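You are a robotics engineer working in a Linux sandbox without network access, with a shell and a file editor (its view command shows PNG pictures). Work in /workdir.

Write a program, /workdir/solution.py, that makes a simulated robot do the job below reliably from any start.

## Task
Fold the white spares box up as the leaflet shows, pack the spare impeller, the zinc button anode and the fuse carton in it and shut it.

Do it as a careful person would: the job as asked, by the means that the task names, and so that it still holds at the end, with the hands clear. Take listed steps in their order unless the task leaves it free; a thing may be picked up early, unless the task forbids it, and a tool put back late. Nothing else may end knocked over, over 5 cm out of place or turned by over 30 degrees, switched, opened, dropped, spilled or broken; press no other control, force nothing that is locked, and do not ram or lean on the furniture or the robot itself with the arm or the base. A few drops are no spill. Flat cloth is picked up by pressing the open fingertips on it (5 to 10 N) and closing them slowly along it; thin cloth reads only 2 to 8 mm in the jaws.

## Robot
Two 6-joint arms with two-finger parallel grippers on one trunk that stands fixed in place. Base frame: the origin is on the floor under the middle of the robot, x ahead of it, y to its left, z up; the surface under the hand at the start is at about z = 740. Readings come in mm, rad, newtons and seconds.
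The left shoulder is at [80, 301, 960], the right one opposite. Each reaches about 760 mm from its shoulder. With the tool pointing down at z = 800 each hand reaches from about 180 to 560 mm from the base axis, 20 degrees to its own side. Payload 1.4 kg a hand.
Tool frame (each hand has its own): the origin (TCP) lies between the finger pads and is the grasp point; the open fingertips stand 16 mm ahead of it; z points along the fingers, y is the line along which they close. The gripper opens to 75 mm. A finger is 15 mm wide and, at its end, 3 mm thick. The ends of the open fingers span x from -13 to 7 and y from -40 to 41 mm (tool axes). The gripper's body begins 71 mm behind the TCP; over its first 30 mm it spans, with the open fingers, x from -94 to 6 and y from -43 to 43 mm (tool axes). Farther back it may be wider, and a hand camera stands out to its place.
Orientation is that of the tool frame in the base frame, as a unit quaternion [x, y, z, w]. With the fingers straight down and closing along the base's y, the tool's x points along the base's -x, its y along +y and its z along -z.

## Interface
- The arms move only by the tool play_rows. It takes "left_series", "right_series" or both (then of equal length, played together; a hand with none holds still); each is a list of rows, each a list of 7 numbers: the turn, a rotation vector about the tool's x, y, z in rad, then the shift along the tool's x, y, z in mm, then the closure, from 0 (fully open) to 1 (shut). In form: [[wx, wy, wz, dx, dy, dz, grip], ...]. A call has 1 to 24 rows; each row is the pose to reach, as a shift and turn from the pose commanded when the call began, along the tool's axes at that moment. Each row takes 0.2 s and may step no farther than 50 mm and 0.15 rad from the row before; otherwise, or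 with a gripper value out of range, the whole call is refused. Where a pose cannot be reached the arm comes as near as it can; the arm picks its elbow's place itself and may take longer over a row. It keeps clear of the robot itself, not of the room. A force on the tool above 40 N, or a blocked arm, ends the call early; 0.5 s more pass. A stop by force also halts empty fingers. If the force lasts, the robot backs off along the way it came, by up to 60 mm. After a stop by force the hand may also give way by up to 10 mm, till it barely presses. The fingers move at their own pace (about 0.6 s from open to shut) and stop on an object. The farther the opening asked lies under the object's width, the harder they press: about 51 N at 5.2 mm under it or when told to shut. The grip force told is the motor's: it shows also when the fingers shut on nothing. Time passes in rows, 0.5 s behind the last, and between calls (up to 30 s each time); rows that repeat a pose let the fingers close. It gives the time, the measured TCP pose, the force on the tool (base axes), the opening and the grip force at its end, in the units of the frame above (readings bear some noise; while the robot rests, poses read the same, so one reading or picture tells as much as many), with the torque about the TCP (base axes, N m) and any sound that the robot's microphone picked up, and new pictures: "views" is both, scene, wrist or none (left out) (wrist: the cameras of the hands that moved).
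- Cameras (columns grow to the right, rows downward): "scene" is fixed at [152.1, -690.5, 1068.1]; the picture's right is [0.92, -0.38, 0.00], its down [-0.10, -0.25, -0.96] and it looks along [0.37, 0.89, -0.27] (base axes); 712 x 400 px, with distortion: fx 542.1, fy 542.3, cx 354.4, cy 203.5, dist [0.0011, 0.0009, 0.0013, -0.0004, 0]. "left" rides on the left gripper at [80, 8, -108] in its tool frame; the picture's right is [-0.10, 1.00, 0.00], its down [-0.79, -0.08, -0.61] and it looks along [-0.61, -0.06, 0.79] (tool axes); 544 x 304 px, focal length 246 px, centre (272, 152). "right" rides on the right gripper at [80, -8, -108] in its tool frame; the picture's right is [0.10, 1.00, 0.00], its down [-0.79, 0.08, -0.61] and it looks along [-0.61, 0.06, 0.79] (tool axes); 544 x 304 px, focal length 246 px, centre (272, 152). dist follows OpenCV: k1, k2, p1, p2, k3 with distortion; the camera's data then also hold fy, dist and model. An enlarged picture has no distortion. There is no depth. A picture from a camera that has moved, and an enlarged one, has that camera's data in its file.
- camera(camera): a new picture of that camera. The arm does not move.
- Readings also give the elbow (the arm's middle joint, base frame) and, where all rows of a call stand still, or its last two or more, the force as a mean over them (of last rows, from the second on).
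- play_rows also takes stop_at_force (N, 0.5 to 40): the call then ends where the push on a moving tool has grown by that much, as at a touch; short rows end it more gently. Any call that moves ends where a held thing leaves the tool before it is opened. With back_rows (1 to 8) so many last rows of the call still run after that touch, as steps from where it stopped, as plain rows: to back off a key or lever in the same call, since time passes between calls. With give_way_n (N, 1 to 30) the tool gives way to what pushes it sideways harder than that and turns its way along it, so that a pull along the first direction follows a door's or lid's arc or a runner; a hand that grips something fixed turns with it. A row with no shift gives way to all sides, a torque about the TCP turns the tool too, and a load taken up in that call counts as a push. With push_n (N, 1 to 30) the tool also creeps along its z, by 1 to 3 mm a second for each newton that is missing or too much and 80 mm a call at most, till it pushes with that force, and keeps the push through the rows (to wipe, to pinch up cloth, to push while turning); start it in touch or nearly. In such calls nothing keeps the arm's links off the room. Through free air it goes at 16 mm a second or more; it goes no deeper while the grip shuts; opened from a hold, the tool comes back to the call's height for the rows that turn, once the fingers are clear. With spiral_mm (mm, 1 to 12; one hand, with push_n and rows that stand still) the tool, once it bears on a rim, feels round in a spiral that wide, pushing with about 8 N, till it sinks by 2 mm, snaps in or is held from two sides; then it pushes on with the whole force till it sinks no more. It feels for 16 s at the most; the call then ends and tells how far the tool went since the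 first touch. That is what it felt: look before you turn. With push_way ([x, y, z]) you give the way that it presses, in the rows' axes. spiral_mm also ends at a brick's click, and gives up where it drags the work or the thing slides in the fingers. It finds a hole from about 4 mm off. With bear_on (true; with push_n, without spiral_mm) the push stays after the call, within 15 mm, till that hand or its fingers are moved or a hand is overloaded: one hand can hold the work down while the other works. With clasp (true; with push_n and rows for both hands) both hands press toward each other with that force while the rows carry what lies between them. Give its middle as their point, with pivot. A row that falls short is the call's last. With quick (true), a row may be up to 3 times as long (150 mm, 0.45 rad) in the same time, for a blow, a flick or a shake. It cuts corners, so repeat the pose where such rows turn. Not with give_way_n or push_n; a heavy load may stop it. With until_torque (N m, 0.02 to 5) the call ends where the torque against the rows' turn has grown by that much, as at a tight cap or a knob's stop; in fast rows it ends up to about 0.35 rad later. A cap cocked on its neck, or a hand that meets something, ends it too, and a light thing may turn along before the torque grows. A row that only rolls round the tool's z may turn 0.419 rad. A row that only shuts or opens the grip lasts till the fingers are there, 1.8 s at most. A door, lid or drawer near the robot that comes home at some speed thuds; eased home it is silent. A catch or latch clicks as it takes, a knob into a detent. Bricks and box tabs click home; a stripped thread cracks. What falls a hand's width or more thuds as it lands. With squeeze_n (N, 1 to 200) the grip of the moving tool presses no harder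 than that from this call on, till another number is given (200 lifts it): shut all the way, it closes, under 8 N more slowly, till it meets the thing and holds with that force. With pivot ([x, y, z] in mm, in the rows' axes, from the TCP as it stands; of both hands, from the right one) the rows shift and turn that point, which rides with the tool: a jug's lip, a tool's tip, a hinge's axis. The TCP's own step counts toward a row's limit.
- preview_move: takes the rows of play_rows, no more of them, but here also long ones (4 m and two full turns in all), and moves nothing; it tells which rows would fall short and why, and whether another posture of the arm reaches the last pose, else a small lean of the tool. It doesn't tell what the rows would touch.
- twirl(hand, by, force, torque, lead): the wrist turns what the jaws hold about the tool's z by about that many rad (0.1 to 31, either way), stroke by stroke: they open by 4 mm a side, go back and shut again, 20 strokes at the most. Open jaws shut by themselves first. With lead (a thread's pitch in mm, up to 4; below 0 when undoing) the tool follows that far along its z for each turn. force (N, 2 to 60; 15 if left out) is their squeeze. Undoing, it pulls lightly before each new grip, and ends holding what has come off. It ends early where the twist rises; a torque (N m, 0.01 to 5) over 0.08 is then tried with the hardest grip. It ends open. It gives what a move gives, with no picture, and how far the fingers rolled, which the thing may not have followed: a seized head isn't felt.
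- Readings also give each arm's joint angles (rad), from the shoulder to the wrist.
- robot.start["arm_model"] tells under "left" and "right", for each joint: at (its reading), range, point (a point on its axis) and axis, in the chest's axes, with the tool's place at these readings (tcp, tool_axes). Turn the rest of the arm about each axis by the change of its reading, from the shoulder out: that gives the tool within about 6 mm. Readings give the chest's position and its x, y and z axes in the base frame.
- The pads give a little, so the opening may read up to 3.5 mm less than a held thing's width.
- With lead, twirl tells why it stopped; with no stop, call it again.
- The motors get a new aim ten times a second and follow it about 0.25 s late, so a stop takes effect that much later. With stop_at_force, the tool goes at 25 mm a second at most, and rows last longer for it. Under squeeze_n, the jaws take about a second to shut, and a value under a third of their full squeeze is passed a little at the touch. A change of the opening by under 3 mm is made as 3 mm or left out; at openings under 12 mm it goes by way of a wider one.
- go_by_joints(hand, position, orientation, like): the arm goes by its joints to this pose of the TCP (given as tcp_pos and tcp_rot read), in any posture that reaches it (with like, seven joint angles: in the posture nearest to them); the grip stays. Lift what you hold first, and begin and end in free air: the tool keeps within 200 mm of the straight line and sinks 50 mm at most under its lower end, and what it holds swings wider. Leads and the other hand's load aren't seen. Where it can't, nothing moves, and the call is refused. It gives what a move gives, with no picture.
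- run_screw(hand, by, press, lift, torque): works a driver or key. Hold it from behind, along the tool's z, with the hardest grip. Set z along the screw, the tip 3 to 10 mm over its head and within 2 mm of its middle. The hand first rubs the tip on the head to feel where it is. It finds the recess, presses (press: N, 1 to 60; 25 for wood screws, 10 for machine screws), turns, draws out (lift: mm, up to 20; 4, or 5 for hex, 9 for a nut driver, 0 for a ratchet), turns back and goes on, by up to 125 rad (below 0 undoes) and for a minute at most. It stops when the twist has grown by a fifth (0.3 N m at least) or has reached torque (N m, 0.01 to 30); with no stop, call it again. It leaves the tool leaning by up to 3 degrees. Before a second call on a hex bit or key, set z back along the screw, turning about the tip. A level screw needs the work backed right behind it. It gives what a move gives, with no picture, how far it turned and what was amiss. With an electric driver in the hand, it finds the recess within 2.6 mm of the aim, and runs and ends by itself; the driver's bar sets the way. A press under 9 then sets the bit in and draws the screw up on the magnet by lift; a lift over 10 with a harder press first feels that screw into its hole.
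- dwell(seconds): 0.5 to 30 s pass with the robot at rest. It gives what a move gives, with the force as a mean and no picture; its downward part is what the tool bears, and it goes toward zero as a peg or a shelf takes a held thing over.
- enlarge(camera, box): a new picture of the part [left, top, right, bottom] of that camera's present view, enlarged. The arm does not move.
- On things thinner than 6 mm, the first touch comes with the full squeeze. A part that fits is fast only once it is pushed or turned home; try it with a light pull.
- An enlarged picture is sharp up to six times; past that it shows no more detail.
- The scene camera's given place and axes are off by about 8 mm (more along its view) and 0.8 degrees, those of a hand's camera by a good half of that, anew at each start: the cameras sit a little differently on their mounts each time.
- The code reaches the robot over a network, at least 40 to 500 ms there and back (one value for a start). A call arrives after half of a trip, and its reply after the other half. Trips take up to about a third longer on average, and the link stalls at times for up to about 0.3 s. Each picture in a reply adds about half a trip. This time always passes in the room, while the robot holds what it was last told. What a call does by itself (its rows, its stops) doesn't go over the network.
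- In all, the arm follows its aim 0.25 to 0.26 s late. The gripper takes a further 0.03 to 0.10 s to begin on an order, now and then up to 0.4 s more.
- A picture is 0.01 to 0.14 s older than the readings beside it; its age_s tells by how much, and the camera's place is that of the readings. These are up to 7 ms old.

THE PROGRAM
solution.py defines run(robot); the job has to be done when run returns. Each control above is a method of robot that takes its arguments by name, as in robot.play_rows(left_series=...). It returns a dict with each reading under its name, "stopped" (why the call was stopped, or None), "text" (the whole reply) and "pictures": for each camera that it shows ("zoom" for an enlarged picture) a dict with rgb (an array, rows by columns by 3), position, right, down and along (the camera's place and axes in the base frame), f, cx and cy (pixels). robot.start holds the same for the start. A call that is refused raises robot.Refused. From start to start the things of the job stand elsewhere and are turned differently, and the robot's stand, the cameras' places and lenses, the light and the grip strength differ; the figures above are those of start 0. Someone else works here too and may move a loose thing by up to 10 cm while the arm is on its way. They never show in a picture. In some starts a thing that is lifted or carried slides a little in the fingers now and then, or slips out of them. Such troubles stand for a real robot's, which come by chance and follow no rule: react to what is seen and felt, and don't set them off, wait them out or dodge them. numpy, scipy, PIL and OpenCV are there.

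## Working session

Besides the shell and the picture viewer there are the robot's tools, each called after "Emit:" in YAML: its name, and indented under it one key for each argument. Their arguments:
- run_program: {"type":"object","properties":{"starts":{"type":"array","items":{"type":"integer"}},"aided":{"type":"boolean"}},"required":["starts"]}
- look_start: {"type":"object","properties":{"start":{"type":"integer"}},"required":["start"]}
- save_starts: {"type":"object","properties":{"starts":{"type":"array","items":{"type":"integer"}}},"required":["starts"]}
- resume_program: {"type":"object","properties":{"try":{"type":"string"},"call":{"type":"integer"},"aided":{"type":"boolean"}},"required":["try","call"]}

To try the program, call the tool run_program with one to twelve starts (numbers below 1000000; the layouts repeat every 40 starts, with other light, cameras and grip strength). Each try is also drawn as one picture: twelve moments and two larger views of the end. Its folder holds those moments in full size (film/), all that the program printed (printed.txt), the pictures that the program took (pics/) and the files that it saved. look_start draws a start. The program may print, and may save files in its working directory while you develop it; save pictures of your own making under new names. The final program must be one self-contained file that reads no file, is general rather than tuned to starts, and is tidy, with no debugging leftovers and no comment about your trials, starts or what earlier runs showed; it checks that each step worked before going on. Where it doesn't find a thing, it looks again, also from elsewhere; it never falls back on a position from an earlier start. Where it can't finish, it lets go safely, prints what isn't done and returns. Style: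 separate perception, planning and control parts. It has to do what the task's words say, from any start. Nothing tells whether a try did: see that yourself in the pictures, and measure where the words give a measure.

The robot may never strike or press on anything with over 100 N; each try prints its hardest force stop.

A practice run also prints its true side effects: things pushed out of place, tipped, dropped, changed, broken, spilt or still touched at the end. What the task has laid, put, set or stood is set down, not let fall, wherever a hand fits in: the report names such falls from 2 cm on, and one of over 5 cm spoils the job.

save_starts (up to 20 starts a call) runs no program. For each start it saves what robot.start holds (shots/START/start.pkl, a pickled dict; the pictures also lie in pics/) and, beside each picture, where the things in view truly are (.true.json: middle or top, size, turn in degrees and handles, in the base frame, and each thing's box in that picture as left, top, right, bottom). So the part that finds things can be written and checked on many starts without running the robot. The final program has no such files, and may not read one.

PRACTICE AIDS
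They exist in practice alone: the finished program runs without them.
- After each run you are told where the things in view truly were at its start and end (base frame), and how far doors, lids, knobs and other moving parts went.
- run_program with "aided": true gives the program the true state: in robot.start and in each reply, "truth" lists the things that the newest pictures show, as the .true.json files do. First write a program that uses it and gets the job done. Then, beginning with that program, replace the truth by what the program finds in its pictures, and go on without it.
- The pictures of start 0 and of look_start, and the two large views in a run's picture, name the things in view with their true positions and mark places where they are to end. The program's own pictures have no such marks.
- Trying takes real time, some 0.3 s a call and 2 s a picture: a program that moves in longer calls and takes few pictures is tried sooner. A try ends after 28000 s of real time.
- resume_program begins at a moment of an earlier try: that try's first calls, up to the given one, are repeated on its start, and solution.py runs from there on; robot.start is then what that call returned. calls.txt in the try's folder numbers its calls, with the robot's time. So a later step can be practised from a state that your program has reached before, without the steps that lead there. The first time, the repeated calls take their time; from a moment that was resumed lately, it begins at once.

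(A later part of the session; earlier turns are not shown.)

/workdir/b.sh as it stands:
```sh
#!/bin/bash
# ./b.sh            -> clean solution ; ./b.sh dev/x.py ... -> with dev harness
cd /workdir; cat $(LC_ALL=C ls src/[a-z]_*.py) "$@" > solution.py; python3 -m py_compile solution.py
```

```bash
cd /workdir; cat src/g_job.py
```

```text
Hold = collections.namedtuple("Hold", "holder hand place")


class Worker(Layout):
    """Moves the hands among the things, and keeps its idea of them up to date."""

    def __init__(self, arms):
        super().__init__(on_table(400, 0, 0))
        self.arms, self.models = arms, arms.model
        self.palettes, self.leads, self.glimpses = {}, {name: [] for name in SPARES}, {}
        self.held, self.busy, self.seen = None, set(), False

    # ----- Moving

    def travel(self, hand, q, grip=None):
        """Take a hand through free air to these joint angles."""
        arms, other = self.arms, opposite(hand)
        grip = arms.grip[hand] if grip is None else grip
        if arms.width(hand) > OPENING * (1 - grip) + 30:  # the jaws may be slower than the arm, and must not arrive open
            arms.swing(hand, [arms.wanted[hand]], grip, 7)
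        width = max(arms.width(hand), OPENING * (1 - grip))
        arms.swing(hand, self.route(self.models[hand], arms.wanted[hand], q, width, arms.hands()[other]), grip)
        if gap(arms.at(hand), arms.goal(hand))[0] > 30:
            raise Hitch(f"the {hand} hand is held up on its way")

    def go_to(self, hand, T, grip=None):
        self.travel(hand, self.models[hand].joints_for(T)[0], grip)
        self.arms.settle(hand)

    def park(self, hand):
        if np.abs(self.arms.wanted[hand] - PARK[hand]).max() > 0.01:
            self.travel(hand, PARK[hand])

    def make_way(self, hand, poses):
        """Park the other hand if it is idle and near any of these poses."""
        other = opposite(hand)
        at, width = self.arms.hands()[other]
        if other not in self.busy and any(hands_apart({hand: T, other: at}, {hand: OPENING, other: width}) < 90 for T in poses):
            self.park(other)

    def perform(self, script):
        arms, hand = self.arms, script.hand
        if all(h == hand for h, _, _ in script.poses()):
            self.make_way(hand, [T for _, T, _ in script.poses()][::3])
        before = {**{name: self.angles[name] for name in script.result}, **script.mishap, **self.otherwise}
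        self.seen, self.otherwise = False, {**script.result, **script.mishap, **self.otherwise}
        extra = dict.fromkeys(HANDS, NO_PUSH)
        for stroke in script.strokes:
            if stroke.free:
                self.go_to(hand, stroke.ways[hand][0].T, stroke.ways[hand][0].grip)
            elif stroke.ways:
                ways = {h: [Aim(aim.T, aim.push + extra[h], aim.grip) for aim in way] for h, way in stroke.ways.items()}
                arms.move(ways, stroke.step, **({"squeeze_n": stroke.squeeze} if stroke.squeeze else {}))
            if stroke.insist:
                arms.catch_up(stroke.ways, stroke.insist)
                extra = {h: arms.push[h] - way[-1].push for h, way in stroke.ways.items()}
            if stroke.reads and not stroke.reads[0] <= arms.width(hand) <= stroke.reads[1]:
                raise Hitch(f"the {hand} jaws read {arms.width(hand):.1f} mm where they should hold card")
            if stroke.hold:
                arms.wait(stroke.hold)
        self.angles.update(script.result)
        self.otherwise = before

    def back_off(self, hand):
        """Let go of whatever the hand has and draw it back."""
        arms = self.arms
        T = arms.at(hand)
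        grip = closure(arms.width(hand) + 22) if 0.3 < arms.width(hand) < 60 else arms.grip[hand]
        away = [backed(T, 45), shifted(T, 45 * Z)]
        away = max(away, key=lambda A: min(0, self.models[hand].joints_for(A)[1], self.clearances(hand, A, OPENING, {})["beam"]))
        try:
            arms.move({hand: [T, Aim(T, grip=grip), T, T, away]}, 10)
        except Hitch as hitch:
            print("While drawing back:", hitch)
        self.busy.discard(hand)
        if self.held and self.held.hand == hand:
            self.held = None

    def hold(self, holder):
        script = holding(self, holder)
        self.held = Hold(holder, script.hand, self.place)
        self.perform(script)
        self.busy.add(script.hand)
        self.arms.ease(script.hand)

    def let_go(self):
        if self.held:
            holder, hand, _ = self.held
            T = self.arms.goal(hand)
            way = [T, shifted(T, 10 * Z)] if holder else [T, Aim(T, grip=closure(26)), T, T, shifted(T, 50 * Z)]
            self.arms.move({hand: way}, 10)
            self.busy.discard(hand)
            self.held = None

    # ----- Looking

    def photograph(self, camera):
        picture = self.arms.picture(camera)
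        picture.classes = self.palettes[camera].classes(picture)
        for hand in HANDS:
            if len(self.load[hand]):
                picture.hidden = picture.hidden | picture.covered([carry(self.arms.at(hand), self.load[hand])], 4)
        picture.blind = self.blind(picture)
        return picture

    def box_picture(self, hand):
        picture = self.photograph(hand)
        picture.hidden = picture.hidden | self.behind_spares(picture)
        picture.blind = picture.blind | picture.hidden
        return picture

    def look(self, hands, subject=(), doubt=1.0):
        """Bring the box's place and creases up to date, with an eye to the subject's creases."""
        arms, pictures, fit = self.arms, [], None
        expected, otherwise = dict(self.angles), {**self.angles, **self.otherwise}
        for hand in (list(hands) * 4)[:4]:
            if opposite(hand) not in self.busy:
                self.park(opposite(hand))
            q = self.box_view(self.models[hand], arms.hands(), subject, pictures)
            if q is None:
                continue
            self.travel(hand, q, OPEN)
            pictures.insert(0, self.box_picture(hand))
            fit = locate_box(pictures, self.place, expected, otherwise, self.loose())
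            if fit.misfit() < 2 * GOOD_FIT:
                self.set_place(fit.shape.place)
                self.angles = dict(fit.shape.angles)
            if fit.misfit() < GOOD_FIT and Doubt(fit.shape, subject, self.loose(), pictures).left().max() < doubt:
                break
        if fit is None or fit.misfit() > 2 * GOOD_FIT:
            self.angles = expected
            raise Hitch("the box is not to be made out")
        self.seen, self.otherwise = True, {}

    def see_spares(self, picture, expected=None):
        """Take in the spares that a picture shows well on the table, and return their names; one just seen need not show its colour."""
        masked, found = picture.blind | picture.covered(box_hulls(self.place, self.angles), 3), []
        for name in ("carton", "impeller", "anode"):
            spot = None if name in self.packed else spot_spares(picture, masked).get(name)
            self.glimpses[name] = [spot[1][:3, 3]] if spot else []
            guesses = [(spot[1], 0.55)] if spot and spot[0] > 0.6 and gap(spot[1], picture.pose)[0] < 450 else []
            for guess, enough in guesses + ([(self.spares[name], 0.7)] if name == expected else []):
                filled, place = fit_spare(picture, ~picture.classes["table"] & (masked == 0), name, guess)
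                if filled > enough and picture.share_shown(carry(place, 1.15 * SPARES[name].hull)) > 0.72:
                    self.spares[name] = place
                    found.append(name)
                    break
            if name in self.spares:
                masked = masked | picture.covered([carry(self.spares[name], SPARES[name].hull)], 2)
        return found

    def sees(self, picture, name, just_seen=False):
        """Whether a picture shows this spare well, on the table or on the card; its place is taken in."""
        if name in self.see_spares(picture, name if just_seen else None):
            return True
        others = [carry(at, SPARES[other].hull) for other, at in self.spares.items() if other != name]
        place = spot_on_card(picture, picture.hidden | picture.covered(others, 3), name, self.flat())
        if place is not None:
            self.spares[name] = place
        return place is not None

    def view(self, target, distance):
        """Point the camera of a free hand at the target; returns that hand, or None."""
        for hand in sorted(set(HANDS) - self.busy, key=lambda h: np.linalg.norm(target - arm_base(h))):
            other = opposite(hand)
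            beside_it = self.arms.hands()[other] if other in self.busy else (forward(other, PARK[other]), OPENING)
            q = self.plain_view(self.models[hand], target, distance, beside_it)
            if q is not None:
                self.make_way(hand, [self.models[hand].tool(q)])
                self.travel(hand, q, OPEN)
                return hand
        return None

    def find_spare(self, name):
        """Look at a spare from close by: where it was last seen, where it seemed to be, then wherever the views have shown least."""
        likely = [self.spares[name][:3, 3]] if name in self.spares else self.leads[name][:3]
        points, followed_up = np.vstack([self.open_table(), self.open_card()]), list(likely)
        away, looks = np.linalg.norm(points - (likely + [self.place[:3, 3]])[0], axis=1), np.zeros(len(points))
        while likely or looks.min() < 2:
            k = np.argmin(away + 300 * looks + 1e4 * (looks >= 2))
            target, distance = (likely.pop(0), 280) if likely else (points[k], 350 - 80 * looks[k])
            shown = np.linalg.norm(points - target, axis=1) < 60
            if hand := self.view(target, distance):
                picture = self.photograph(hand)
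                shown |= picture.shows_table(points)
                if self.sees(picture, name):
                    at = self.spares[name][:3, 3]
                    if np.linalg.norm(at - target) < 60 or not (hand := self.view(at, 280)) or self.sees(self.photograph(hand), name):
                        return self.spares[name]
                fresh = [at for at in self.glimpses[name] if all(np.linalg.norm(at - old) > 25 for old in followed_up)]
                likely, followed_up = likely + fresh, followed_up + fresh
            looks += shown
        raise Trouble(f"the {name} is not to be found")


# =============================================================================
# The job
# =============================================================================

class Job(Worker):
    def __init__(self, arms):
        super().__init__(arms)
        self.calibration, self.bench, self.sites, self.site = None, None, {}, None

    # ----- Getting to know the place

    def first_sight(self, again):
        """Find the flat blank, and return the scene camera's picture."""
        arms, self.calibration = self.arms, Calibration(self.models)
        self.leaflet = on_table(520, 0, 0)
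        for hand in HANDS:
            self.park(hand)
        scene = arms.picture("scene")
        found = None if again % 2 else find_blank(scene, Picture(arms.robot.start["pictures"]["scene"], "scene"))
        for y in (150, -150, 0, 300, -300):
            if not found and (hand := self.view(np.array([400.0, y, TABLE]), 380)):
                found = find_blank(arms.picture(hand))
        if not found:
            raise Hitch("the flat box is not to be found")
        self.set_place(found[0])
        self.leaflet = on_table(max(480, carry(self.place, BLANK_RIM[0])[:, 0].max() - 30), self.place[1, 3], 0)
        self.calibration.new_place(self.place)
        return scene

    def calibrate(self, hand, count):
        """Fit the arm's model to views of the flat blank, and return the pictures."""
        calibration, pictures, sighted = self.calibration, [], 0
        self.park(opposite(hand))
        for q in itertools.islice(self.blank_views(self.models[hand], len(calibration.guesses)), 2 * count + 4):
            self.travel(hand, q, OPEN)
            picture, known = self.arms.picture(hand), len(calibration.sightings[hand]) > 2
            sighting = (known and sight_blank(picture, self.place, 14)) or sight_blank(picture, self.place, 40)
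            if not sighting:
                continue
            seen_at = picture.pose @ inverse(sighting[0])
            if known and np.linalg.norm((seen_at - self.place)[:2, 3]) > 15:
                calibration.new_place(seen_at)
                pictures = []
            calibration.add(hand, picture.joints, *sighting)
            pictures, sighted = pictures + [picture], sighted + 1
            if sighted == count:
                calibration.fingertips[hand] = find_fingertips(pictures, self.models[hand].mount) or calibration.fingertips.get(hand)
            calibration.solve(2)
            self.set_place(calibration.place())
            if sighted == count:
                return pictures
        raise Hitch(f"the {hand} camera cannot make out the flat box")

    def survey(self, again):
        """Calibrate the arms, and find the table, the leaflet and the spares."""
        arms, pictures = self.arms, {"scene": [self.first_sight(again)]}
        for hand in HANDS:
            pictures[hand] = self.calibrate(hand, 6)
            for picture in pictures[hand]:
                arms.situate(picture)
            self.palettes[hand] = Palette(pictures[hand], self.place)
            for x, y in ((150, 580), (350, 450), (580, 380), (560, 60), (300, 120)):
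                q = self.plain_view(self.models[hand], np.array([x, y * SIDE[hand], TABLE]), 340, arms.hands()[opposite(hand)])
                if q is not None:
                    self.travel(hand, q)
                    pictures[hand].append(arms.picture(hand))
        fit = locate_camera(pictures["scene"][0], self.place, 14)
        if fit and pictures["scene"][0].clear(carry(self.place, BLANK_RIM[0])).mean() > 0.3:
            arms.scene_pose = pictures["scene"][0].pose = fit[0]
            self.palettes["scene"] = Palette(pictures["scene"], self.place)
        pictures = [picture for camera in self.palettes for picture in pictures[camera]]
        self.bench = Bench(self.place)
        for picture in pictures:
            arms.situate(picture)
            picture.classes = self.palettes[picture.camera].classes(picture)
            self.bench.add(picture)
        self.table, leaflet = self.bench.outline(), self.bench.leaflet()
        self.leaflet = self.leaflet if leaflet is None else leaflet
        spots = [spot_spares(p, self.blind(p) | p.covered(box_hulls(self.place, self.angles), 3)) for p in pictures]
        for name in SPARES:
            for _, place in sorted((spot[name] for spot in spots if name in spot), key=lambda spot: -spot[0]):
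                if all(np.linalg.norm(place[:3, 3] - lead) > 60 for lead in self.leads[name]):
                    self.leads[name].append(place[:3, 3])
        for name in ("carton", "impeller", "anode"):
            self.find_spare(name)
        self.sites = plan_sites(self, self.models)

    def clear_the_way(self):
        """Set aside the spares that lie where the card will slide or the hands will work, or where the open box will screen them."""
        path = [carry(blend(self.place, self.sites["tray"].place, s), BLANK_RIM[0][::2]) for s in np.linspace(0, 1.05, 12)]
< truncated lines 288-379 >
...x does not stay where it is held")

    def prepare(self, step, again, subject):
        """Get ready for a step and return its script; a box that has strayed out of easy reach is brought back first."""
        if not self.sites[step.site].allows(holding(self, step.holder)):
            self.site = None
        self.get_ready(step, subject)
        if not self.sites[step.site].allows(step.plan(self, again)):
            self.site = None
            self.get_ready(step, subject)
        return step.plan(self, again)

    def fold(self, step, again):
        def folded():
            return all(low <= self.angles[name] <= high for name, (low, high) in step.ranges.items())

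        if again and folded():
            return
        script = self.prepare(step, again, step.ranges)
        self.perform(script)
        self.look([script.hand], step.ranges)
        if not folded():
            self.otherwise = {**script.result, **script.mishap}
            raise Hitch("the card does not stay folded")

    def close_wall(self):
        """Squeeze the double wall shut right down to its foot, and return how far off the hand that leaves."""
        arms, hand = self.arms, self.front_hand
        for _ in range(5):
            self.perform(squeeze_wall(self))
            lag = (arms.at(hand) - arms.goal(hand))[:3, 3]
            if lag[2] < 3 and arms.width(hand) < DOUBLE_WALL[1]:
                break
        if not DOUBLE_WALL[0] < arms.width(hand) < DOUBLE_WALL[1] + 4:
            raise Hitch("the inner wall does not fold down")
        return lag

    def lock_wall(self, step, again):
        """Roll the inner wall into the box and work at it until both of its tabs have clicked home."""
        arms, script = self.arms, self.prepare(step, again, ["front"])
        if arms.clicks < 2:
            self.perform(script)
            lag = self.close_wall()
            for force in (20, 22, 25, 27, 27):
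                if arms.clicks < 2:
                    self.perform(rub_wall_down(self, force))
                if arms.clicks < 2 and arms.width(script.hand) > DOUBLE_WALL[1]:
                    lag = self.close_wall()
            self.perform(leave_wall(self))
            self.set_place(shifted(self.place, (lag @ self.v) * self.v))
            self.otherwise = {}
        self.perform(press_wall_top(self))
        if arms.clicks < 2:
            self.otherwise = {"front": 50.0, "top": 45.0, "inner": 30.0}
            raise Hitch("the inner wall's tabs do not click home")
        self.locked = [name for name in CREASES if name.startswith(("front", "top", "inner", "side"))]
        self.angles.update(dict.fromkeys(self.locked, 90.0))
        self.otherwise = {}

    # ----- Packing

    def plan_without(self, name, plan):
        """What plan(place) gives for a spare, which is no obstacle meanwhile."""
        place = self.spares.pop(name)
        result, self.spares[name] = plan(place), place
        return result

    def line_up(self, name, plan):
        """Open a hand over a spare as planned by plan(place). Returns the transfer, or None if there is no way,
        and the pose of the hand's camera, or None if the spare is known to be there but does not show."""
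        lies_still = False
        self.find_spare(name)
        for _ in range(5):
            place, transfer = self.spares[name], self.plan_without(name, plan)
            if transfer is None:
                return None, None
            hand = transfer.hand
            self.make_way(hand, [transfer.take, transfer.put, shifted(transfer.put, 150 * Z)])
            self.go_to(hand, before_taking(transfer.take), OPEN)
            picture = self.photograph(hand)
            shows = self.sees(picture, name, True)
            if lies_still and not shows:
                return transfer, None
            transfer = shows and followed(transfer, self.spares[name], picture.pose)
            if not transfer:
                lies_still = gap(self.find_spare(name), place)[0] < 6
            elif self.models[hand].joints_for(transfer.take)[1] > 0.005:
                return transfer, picture.pose
            else:
                self.spares[name] = transfer.origin
        raise Hitch(f"the {name} does not show clearly")

    def grasp(self, name, plan):
        """Grip a spare as planned by plan(place); returns the transfer, or None if there is no way."""
        arms, spare = self.arms, SPARES[name]
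        transfer, camera = self.line_up(name, plan)
        if transfer is None:
            return None
        hand, T, place = transfer.hand, transfer.take, transfer.origin
        arms.move({hand: [Aim(before_taking(T), grip=closure(opening_for(name, place))), before_taking(T), backed(T, 28)]}, 15)
        rise = self.feel_table(hand, T)
        shift = rise * Z if camera is None else along_sight(camera, place[:3, 3] + 10 * Z, rise)
        T, place = shifted(T, shift), shifted(place, shift)
        if np.linalg.norm(shift[:2]) > 3:
            arms.move({hand: [shifted(T, 4 * Z - shift * SIDEWAYS)]}, 8)
            self.feel_table(hand, T)
        low = (T, -2 * Z) if name == "anode" else (shifted(T, 2 * Z), NO_PUSH)  # the anode is a dome with a low rim
        arms.move({hand: [Aim(*low)] + [Aim(*low, SHUT)] * 6}, squeeze_n=spare.squeeze)
        transfer = transfer._replace(take=T, origin=place)
        del self.spares[name]
        arms.carried, self.load[hand] = transfer, carry(inverse(T) @ place, box_surface(spare.hull.min(0), spare.hull.max(0), 20))
        if not self.holds_spare():
            arms.move({hand: [shifted(T, 5 * Z)] * 6})
        if name == "carton" and arms.width(hand) < 25:  # it stands on its edge, and fits into the box that way too
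            arms.carried = transfer._replace(width=spare.hull[:, 2].max())
        self.check_grip()
        return transfer

    def feel_table(self, hand, T):
        """Set the fingertips down in this pose, and return how much higher than that they come to rest."""
        self.arms.move({hand: [shifted(T, 5 * Z)] * 2 + [Aim(T, -3 * Z)] * 3}, 8)
        rise = self.arms.at(hand)[2, 3] - T[2, 3]
        if rise > 13:
            raise Hitch("the fingers do not get down to the table")
        return max(rise, -5.0)

    def holds_spare(self):
        return abs(self.arms.width(self.arms.carried.hand) - self.arms.carried.width) < 7

    def check_grip(self):
        if not self.holds_spare():
            raise Hitch(f"the {self.arms.carried.name} is not in the jaws")

    def leave_spare(self, place):
        carried, self.arms.carried = self.arms.carried, None
        self.spares[carried.name], self.load[carried.hand] = place, np.zeros((0, 3))

    def carry_to(self, T):
        """Lift the gripped spare and take it to this pose, keeping it low and level where there is room."""
        arms, hand = self.arms, self.arms.carried.hand
        lifted = shifted(arms.goal(hand), max(0, arms.carried.take[2, 3] + LIFT - arms.goal(hand)[2, 3]) * Z)
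        way = low_route(self, self.models[hand], lifted, T, arms.width(hand), arms.hands()[opposite(hand)])
        arms.move({hand: [lifted]}, 10)
        self.check_grip()
        if way:
            arms.swing(hand, way, SHUT, 0)
        self.go_to(hand, T)

    def set_down(self, T, place):
        """Lower the carried spare till it stands, and let go."""
        arms, hand = self.arms, self.arms.carried.hand
        arms.move({hand: [shifted(T, 15 * Z), shifted(T, 3 * Z), Aim(T, -2 * Z), Aim(T, -2 * Z)]}, 10)
        self.check_grip()
        self.leave_spare(place)
        T = shifted(T, 2 * Z)
        arms.move({hand: [Aim(T, grip=closure(arms.width(hand) + 10)), T, T, shifted(T, (HOVER + 10) * Z)]}, 12)

    def put_back(self):
        """Return a carried spare to where it was taken; if it has slipped out, take it to be below the hand and return its name."""
        carried = self.arms.carried
        if carried and self.holds_spare():
            self.carry_to(shifted(carried.take, LIFT * Z))
            self.set_down(carried.take, carried.origin)
        elif carried:
            self.leave_spare(on_table(*self.arms.at(carried.hand)[:2, 3], 0))
            return carried.name
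        return None

    def set_aside(self, name, taken):
        """Carry a spare to a free spot of the table, if possible one that it can be packed from, or else slide it to where it can be taken."""
        def plan(place):
            spots, site, makeshift = free_spots(self, self.models, self.bench, name, place, taken), self.sites["shut"].place, None
            for spot in [*spots[:4], *spots[4::1 + len(spots) // 12]]:
                way = plan_transfer(self, self.models, name, place, spot)
                if way and plan_packing(standing_open(self, site, way.place), self.models, name, way.place):
                    return way
                if way and not makeshift and gap(way.place, place)[0] > 60 and not screened(self, self.models, name, way.place, site):
                    makeshift = way
            return makeshift

        transfer = self.grasp(name, plan)
        if transfer:
            self.carry_to(shifted(transfer.put, LIFT * Z))
            self.set_down(transfer.put, transfer.place)
        elif way := self.plan_without(name, lambda place: slide_spare(self, self.models, name, place)):
            self.perform(way[0])
            self.spares[name] = way[1]
            self.look([way[0].hand])
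        else:
            raise Trouble(f"the {name} is out of reach")

    def uncover(self, name):
        """If the open box keeps the hands from a spare, slide the box to a place where it does not."""
        def screens(place):
            return screened(self, self.models, name, self.spares[name], place)

        if not on_card(self.spares[name]) and screens(self.place):
            places = sorted((site.place for site in self.sites.values()), key=lambda place: -gap(place, self.spares[name])[0])
            self.slide_tray(next((place for place in places if not screens(place)), places[0]))
            self.let_go()

    def pack(self, name):
        for _ in range(3):
            self.bring("shut")
            self.let_go()
            transfer = self.grasp(name, lambda place: plan_packing(self, self.models, name, place))
            if transfer:
                break
            self.uncover(name)
            self.set_aside(name, np.vstack([self.sites["shut"].footprint(at) for at in (self.place, self.sites["shut"].place)]))
        else:
            raise Hitch(f"no hand can take the {name} into the box")
        hand = transfer.hand
        self.carry_to(before_putting(transfer.put))
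        fit = locate_box([self.box_picture(hand)], self.place, self.angles, self.angles, self.loose())
        if fit.misfit() < 2 * GOOD_FIT and gap(fit.shape.place, self.place)[0] > 15:
            self.set_place(fit.shape.place)
            raise Hitch("the box has been moved")
        self.set_down(transfer.put, transfer.place)
        self.packed.add(name)
        self.look([hand])

    # ----- Shutting

    def shut(self):
        arms, sprung = self.arms, {"back": 50.0, "lid": 45.0, "flap": 72.0}
        self.bring("shut")
        self.let_go()
        self.look([self.lid_hand], ("back", "lid", "flap"), 0.85)
        if self.angles["back"] + self.angles["lid"] < 168:
            self.perform(stop_in_front(self))
            self.busy.add(self.front_hand)
            try:
                if self.angles["back"] + self.angles["lid"] < 80:
                    self.perform(crease_lid(self))
                self.perform(straddle_lid(self))
                self.busy.add(self.lid_hand)
                self.perform(leave_stop(self))
                self.tuck()
            except Hitch:
                self.angles.update(sprung)
                raise
        else:
            self.go_to(self.front_hand, shifted(press_lid(self, 0).T, 40 * Z), SHUT)
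        self.press_lid_home()
        arms.wait(HOLD_TIME)
        self.otherwise = sprung
        self.look(HANDS, ["lid"])
        if self.angles["back"] + self.angles["lid"] < 175 or self.angles["back"] < 80:
            raise Hitch("the lid does not stay shut")

    def tuck(self):
        """Get the flap behind the inner wall; if it lands on the wall instead, the lid keeps its hand from coming down."""
        arms, hand = self.arms, self.lid_hand
        for more in (0, 1.5, 3):
            self.perform(tuck_flap(self, more))
            if arms.at(hand)[2, 3] < arms.goal(hand)[2, 3] + 3.5:
                return self.perform(onto_lid(self))
        raise Hitch("the flap does not go into the box")

    def press_lid_home(self):
        """Press the lid down gently until it is level, and lift the hands off it."""
        arms, hand, T = self.arms, self.front_hand, press_lid(self, 0).T
        arms.move({hand: [shifted(T, 8 * Z), press_lid(self, 1.5), press_lid(self, 1.5)]}, 3)
        for force in np.arange(2, 12, 0.7):
            if arms.at(hand)[2, 3] < T[2, 3] + 0.5:
                break
            arms.move({hand: [press_lid(self, force)] * 3})
        if self.lid_hand in self.busy:
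            A = arms.goal(self.lid_hand)
            arms.move({self.lid_hand: [shifted(A, 3 * (Z - self.v)), shifted(A, 60 * Z - 10 * self.v)]}, 6)
        arms.wait(HOLD_TIME)
        arms.move({hand: [T, shifted(T, 20 * Z), shifted(T, 60 * Z)]}, 6)
        self.busy.clear()
        self.angles.update(back=88.0, lid=92.0, flap=88.0)

    def stages(self):
        """What there is to do, in order: (description, action that is told the number of earlier tries)."""
        yield "look over the table", self.survey
        yield "lay the flat box within reach", lambda again: self.lay_out()
        for step in procedure(self):
            yield step.what, functools.partial(self.lock_wall if "inner" in step.ranges else self.fold, step)
        for name in SPARES:
            yield f"pack the {name}", lambda again, name=name: name in self.packed or self.pack(name)
        yield "shut the box", lambda again: self.shut()

    def withdraw(self):
        """Leave the hands empty and clear of everything."""
        for _ in range(3):
            try:
                self.put_back()
                for hand in HANDS:
                    if self.arms.at(hand)[2, 3] < TABLE + 120:
                        self.back_off(hand)
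                for hand in HANDS:
                    self.park(hand)
                return
            except (Hitch, self.arms.robot.Refused) as hitch:
                print("While withdrawing:", hitch)


def run(robot):
    job = Job(Arms(robot))
    stages = job.stages()
    for what, action in stages:
        try:
            job.persist(action)
        except (Trouble, robot.Refused) as trouble:
            print(f"Stopped, as {trouble}. Not done:", "; ".join(dict.fromkeys([what] + [later for later, _ in stages])))
            break
    job.withdraw()
```

```bash
cd /workdir; sed -n 286,382p src/g_job.py; ls runs | tail -15; for s in 541 549 535; do echo == $s; ls runs/113_start$s; tail -30 runs/113_start$s/printed.txt | cut -c1-220; done
```

```text
        """Set aside the spares that lie where the card will slide or the hands will work, or where the open box will screen them."""
        path = [carry(blend(self.place, self.sites["tray"].place, s), BLANK_RIM[0][::2]) for s in np.linspace(0, 1.05, 12)]
        taken = np.vstack(path + [site.footprint(site.place) for site in self.sites.values()])
        for _ in range(8):
            blocking = [name for name, at in self.spares.items()
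                        if spare_distance(name, at, taken * (1, 1, 0) + TABLE * Z).min() < min(22, spare_distance(name, at, path[0]).min() - 3)
                        or on_card(at) or screened(self, self.models, name, at, self.sites["shut"].place)]
            if not blocking:
                return
            self.set_aside(blocking[0], taken)
        raise Trouble("the spares cannot be set aside")

    def lay_out(self):
        """Slide the flat blank to where both hands can work on it, and calibrate the arms there."""
        self.clear_the_way()
        self.look([self.front_hand])
        self.bring("tray")
        self.calibration.new_place(self.place)
        for hand in (self.front_hand, self.lid_hand):
            self.calibrate(hand, 7)

    # ----- Folding

    def bring(self, name):
        """Move the box to the place for a group of steps."""
        site = self.sites[name]
        for again in range(8):
            if site.will_do(self.place, again):
                self.site = name
                return
            if name == "tray":
                self.let_go()
                scripts, reached = drag(self, self.models, site.place)
                if not scripts:
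                    continue
                for script in scripts:
                    self.perform(script)
                self.set_place(reached)
                self.look([self.front_hand])
            else:
                self.slide_tray(site.place)
        raise Trouble("the box cannot be brought within reach")

    def slide_tray(self, place):
        """Take the locked tray by its front wall and slide it to this place."""
        arms, hand = self.arms, self.front_hand
        if not self.held or self.held.holder:
            self.let_go()
            self.hold(None)
        self.park(self.lid_hand)
        T = place @ inverse(self.place) @ arms.goal(hand)
        arms.move({hand: [arms.goal(hand), T, T, Aim(T, -8 * Z)]}, 10)
        self.set_place(place)
        self.held = Hold(None, hand, self.place)
        self.look([self.lid_hand])

    def recover(self):
        """Get both hands empty and off the box after a hitch, and see how it is now."""
        slipped = self.put_back()
        for hand in sorted(HANDS, key=lambda h: bool(self.held) and h == self.held.hand):
            if self.arms.at(hand)[2, 3] < TABLE + 220:
                self.back_off(hand)
        self.held, self.busy, self.seen = None, set(), False
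        if self.table:
            self.look(HANDS, list(self.otherwise))
        if slipped:
            self.find_spare(slipped)

    def persist(self, action, tries=6):
        """Do action(earlier tries) until it goes without a hitch."""
        for again in range(tries):
            try:
                if again:
                    self.recover()
                return action(again)
            except Hitch as hitch:
                print("A try failed, as", hitch)
        raise Trouble("all tries have failed")

    def get_ready(self, step, subject):
        """Have the box in its place for a step, held, and seen as it is now."""
        worker = opposite(holding(self, step.holder).hand)
        if self.site != step.site:
            self.bring(step.site)
        for _ in range(4):
            if not self.held or self.held.holder != step.holder:
                self.let_go()
                self.hold(step.holder)
            if not self.seen:
                self.look([worker], subject)
            if gap(self.place, self.held.place)[0] < 12:
                return
            self.let_go()
        raise Hitch("the box does not stay where it is held")

    def prepare(self, step, again, subject):
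        """Get ready for a step and return its script; a box that has strayed out of easy reach is brought back first."""
112_start1024
112_start1025
112_start1026
113_start520
113_start522
113_start523
113_start529
113_start535
113_start536
113_start537
113_start541
113_start547
113_start548
113_start549
113_start555
== 541
calls.txt
film
film.png
log.txt
look0078.pkl.gz
look0099.pkl.gz
look0103.pkl.gz
look0123.pkl.gz
look0145.pkl.gz
look0186.pkl.gz
look0203.pkl.gz
look0220.pkl.gz
look0229.pkl.gz
look0252.pkl.gz
look0263.pkl.gz
look0274.pkl.gz
look0282.pkl.gz
look0294.pkl.gz
look0309.pkl.gz
look0318.pkl.gz
look0328.pkl.gz
look0340.pkl.gz
look0351.pkl.gz
look0360.pkl.gz
look0375.pkl.gz
look0417.pkl.gz
look0432.pkl.gz
look0437.pkl.gz
look0450.pkl.gz
look0456.pkl.gz
look0469.pkl.gz
look0475.pkl.gz
look0488.pkl.gz
look0492.pkl.gz
look0513.pkl.gz
look0539.pkl.gz
look0558.pkl.gz
look0592.pkl.gz
look0614.pkl.gz
look0617.pkl.gz
look0665.pkl.gz
pics
printed.txt
sent.pkl
solution.py
spare0053.pkl.gz
spare0055.pkl.gz
spare0057.pkl.gz
spare0059.pkl.gz
spare0064.pkl.gz
spare0495.pkl.gz
spare0501.pkl.gz
spare0516.pkl.gz
spare0518.pkl.gz
spare0520.pkl.gz
spare0525.pkl.gz
spare0542.pkl.gz
spare0547.pkl.gz
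spare0563.pkl.gz
spare0565.pkl.gz
spare0570.pkl.gz
spare0572.pkl.gz
spare0577.pkl.gz
spare0594.pkl.gz
spare0599.pkl.gz
stage00.pkl.gz
stage01.pkl.gz
stage02.pkl.gz
stage03.pkl.gz
stage04.pkl.gz
stage05.pkl.gz
stage06.pkl.gz
stage07.pkl.gz
stage08.pkl.gz
stage09.pkl.gz
stage10.pkl.gz
stage11.pkl.gz
stage12.pkl.gz
stage13.pkl.gz
stage14.pkl.gz
stage15.pkl.gz
stage16.pkl.gz
stage17.pkl.gz
stage18.pkl.gz
stage19.pkl.gz
A try failed, as stopped in row 21 (right hand): the arm was blocked (hand on something outside); the commanded pose is now the measured one
A try failed, as INJECTED impeller at [670.9 137. ] uvz [ 223.1 -225.9   50. ]
A try failed, as INJECTED anode at [501.4 -63.9] uvz [ 55.7 -19.  107.8]
ALL DONE 665
== 549
calls.txt
film
film.png
log.txt
look0147.pkl.gz
look0169.pkl.gz
look0188.pkl.gz
look0206.pkl.gz
look0246.pkl.gz
look0263.pkl.gz
look0278.pkl.gz
look0289.pkl.gz
look0301.pkl.gz
look0311.pkl.gz
look0320.pkl.gz
look0331.pkl.gz
look0342.pkl.gz
look0352.pkl.gz
look0362.pkl.gz
look0371.pkl.gz
look0381.pkl.gz
look0398.pkl.gz
look0433.pkl.gz
look0448.pkl.gz
look0453.pkl.gz
look0466.pkl.gz
look0472.pkl.gz
look0487.pkl.gz
look0493.pkl.gz
look0506.pkl.gz
look0510.pkl.gz
look0532.pkl.gz
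look0553.pkl.gz
look0579.pkl.gz
look0600.pkl.gz
look0644.pkl.gz
look0650.pkl.gz
look0694.pkl.gz
pics
printed.txt
sent.pkl
solution.py
spare0058.pkl.gz
spare0060.pkl.gz
spare0062.pkl.gz
spare0064.pkl.gz
spare0066.pkl.gz
spare0068.pkl.gz
spare0070.pkl.gz
spare0075.pkl.gz
spare0079.pkl.gz
spare0081.pkl.gz
spare0083.pkl.gz
spare0085.pkl.gz
spare0087.pkl.gz
spare0089.pkl.gz
spare0091.pkl.gz
spare0093.pkl.gz
spare0095.pkl.gz
spare0097.pkl.gz
spare0101.pkl.gz
spare0104.pkl.gz
spare0110.pkl.gz
spare0125.pkl.gz
spare0132.pkl.gz
spare0513.pkl.gz
spare0517.pkl.gz
spare0534.pkl.gz
spare0540.pkl.gz
spare0557.pkl.gz
spare0559.pkl.gz
spare0564.pkl.gz
spare0581.pkl.gz
spare0583.pkl.gz
spare0587.pkl.gz
spare0602.pkl.gz
spare0604.pkl.gz
spare0606.pkl.gz
spare0610.pkl.gz
spare0622.pkl.gz
spare0629.pkl.gz
stage00.pkl.gz
stage01.pkl.gz
stage02.pkl.gz
stage03.pkl.gz
stage04.pkl.gz
stage05.pkl.gz
stage06.pkl.gz
stage07.pkl.gz
stage08.pkl.gz
stage09.pkl.gz
stage10.pkl.gz
stage11.pkl.gz
stage12.pkl.gz
stage13.pkl.gz
stage14.pkl.gz
stage15.pkl.gz
stage16.pkl.gz
stage17.pkl.gz
stage18.pkl.gz
stage19.pkl.gz
A try failed, as INJECTED anode at [ 434.9 -136.1] uvz [ 57.2 -14.1 107.6]
A try failed, as INJECTED carton at [  69.2 -561. ] uvz [-221.   481.3   49.5]
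ALL DONE 694
== 535
calls.txt
film
film.png
log.txt
look0075.pkl.gz
look0095.pkl.gz
look0135.pkl.gz
look0152.pkl.gz
look0170.pkl.gz
look0180.pkl.gz
look0191.pkl.gz
look0202.pkl.gz
look0211.pkl.gz
look0223.pkl.gz
look0235.pkl.gz
look0245.pkl.gz
look0257.pkl.gz
look0269.pkl.gz
look0279.pkl.gz
look0293.pkl.gz
look0334.pkl.gz
look0347.pkl.gz
look0353.pkl.gz
look0365.pkl.gz
look0371.pkl.gz
look0384.pkl.gz
look0390.pkl.gz
look0402.pkl.gz
look0406.pkl.gz
look0426.pkl.gz
look0444.pkl.gz
look0474.pkl.gz
look0499.pkl.gz
look0519.pkl.gz
look0534.pkl.gz
look0556.pkl.gz
look0578.pkl.gz
look0583.pkl.gz
look0630.pkl.gz
pics
printed.txt
sent.pkl
solution.py
spare0051.pkl.gz
spare0053.pkl.gz
spare0055.pkl.gz
spare0057.pkl.gz
spare0060.pkl.gz
spare0409.pkl.gz
spare0413.pkl.gz
spare0429.pkl.gz
spare0432.pkl.gz
spare0448.pkl.gz
spare0451.pkl.gz
spare0477.pkl.gz
spare0483.pkl.gz
spare0501.pkl.gz
spare0506.pkl.gz
spare0522.pkl.gz
spare0524.pkl.gz
spare0526.pkl.gz
spare0536.pkl.gz
spare0541.pkl.gz
spare0558.pkl.gz
spare0563.pkl.gz
stage00.pkl.gz
stage01.pkl.gz
stage02.pkl.gz
stage03.pkl.gz
stage04.pkl.gz
stage05.pkl.gz
stage06.pkl.gz
stage07.pkl.gz
stage08.pkl.gz
stage09.pkl.gz
stage10.pkl.gz
stage11.pkl.gz
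stage12.pkl.gz
stage13.pkl.gz
stage14.pkl.gz
stage15.pkl.gz
stage16.pkl.gz
stage17.pkl.gz
stage18.pkl.gz
stage19.pkl.gz
A try failed, as INJECTED impeller at [263.3   7.6] uvz [-150.8 -113.6  120. ]
A try failed, as INJECTED anode at [ 347.9 -111.1] uvz [-52.9  -3.9 100.5]
ALL DONE 630
```

```bash
cd /workdir; ./b.sh; cp solution.py /tmp/clean_D.py; cp solution.py old/clean_D.py; grep -n -i -E "truth|pickle|open\(|INJECT|DEV|debug|TODO" solution.py; python3 -m pyflakes solution.py 2>/dev/null | head; sed -n 1,30p solution.py
```

```text
2097:def standing_open(box, box_place, place, nearer=15.0):
2108:        return any(ways_to_take(standing_open(box, box_place, place, nearer), models, name, place))
2913:                if way and plan_packing(standing_open(self, site, way.place), self.models, name, way.place):
"""Fold the white spares box, pack the three spares in it and shut it."""
import collections
import copy
import functools
import itertools
import re

import cv2
import numpy as np
from scipy.optimize import least_squares
from scipy.sparse import csr_matrix
from scipy.sparse.csgraph import dijkstra
from scipy.spatial.distance import cdist
from scipy.spatial.transform import Rotation

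# =============================================================================
# Geometry (mm and degrees; a pose is a 4 x 4 matrix)
# =============================================================================

HANDS = ("left", "right")
SIDE = {"left": 1, "right": -1}
TABLE = 740.0
X, Y, Z = np.eye(3)


class Trouble(Exception):
    """A step did not work and cannot be put right."""


class Hitch(Exception):
```

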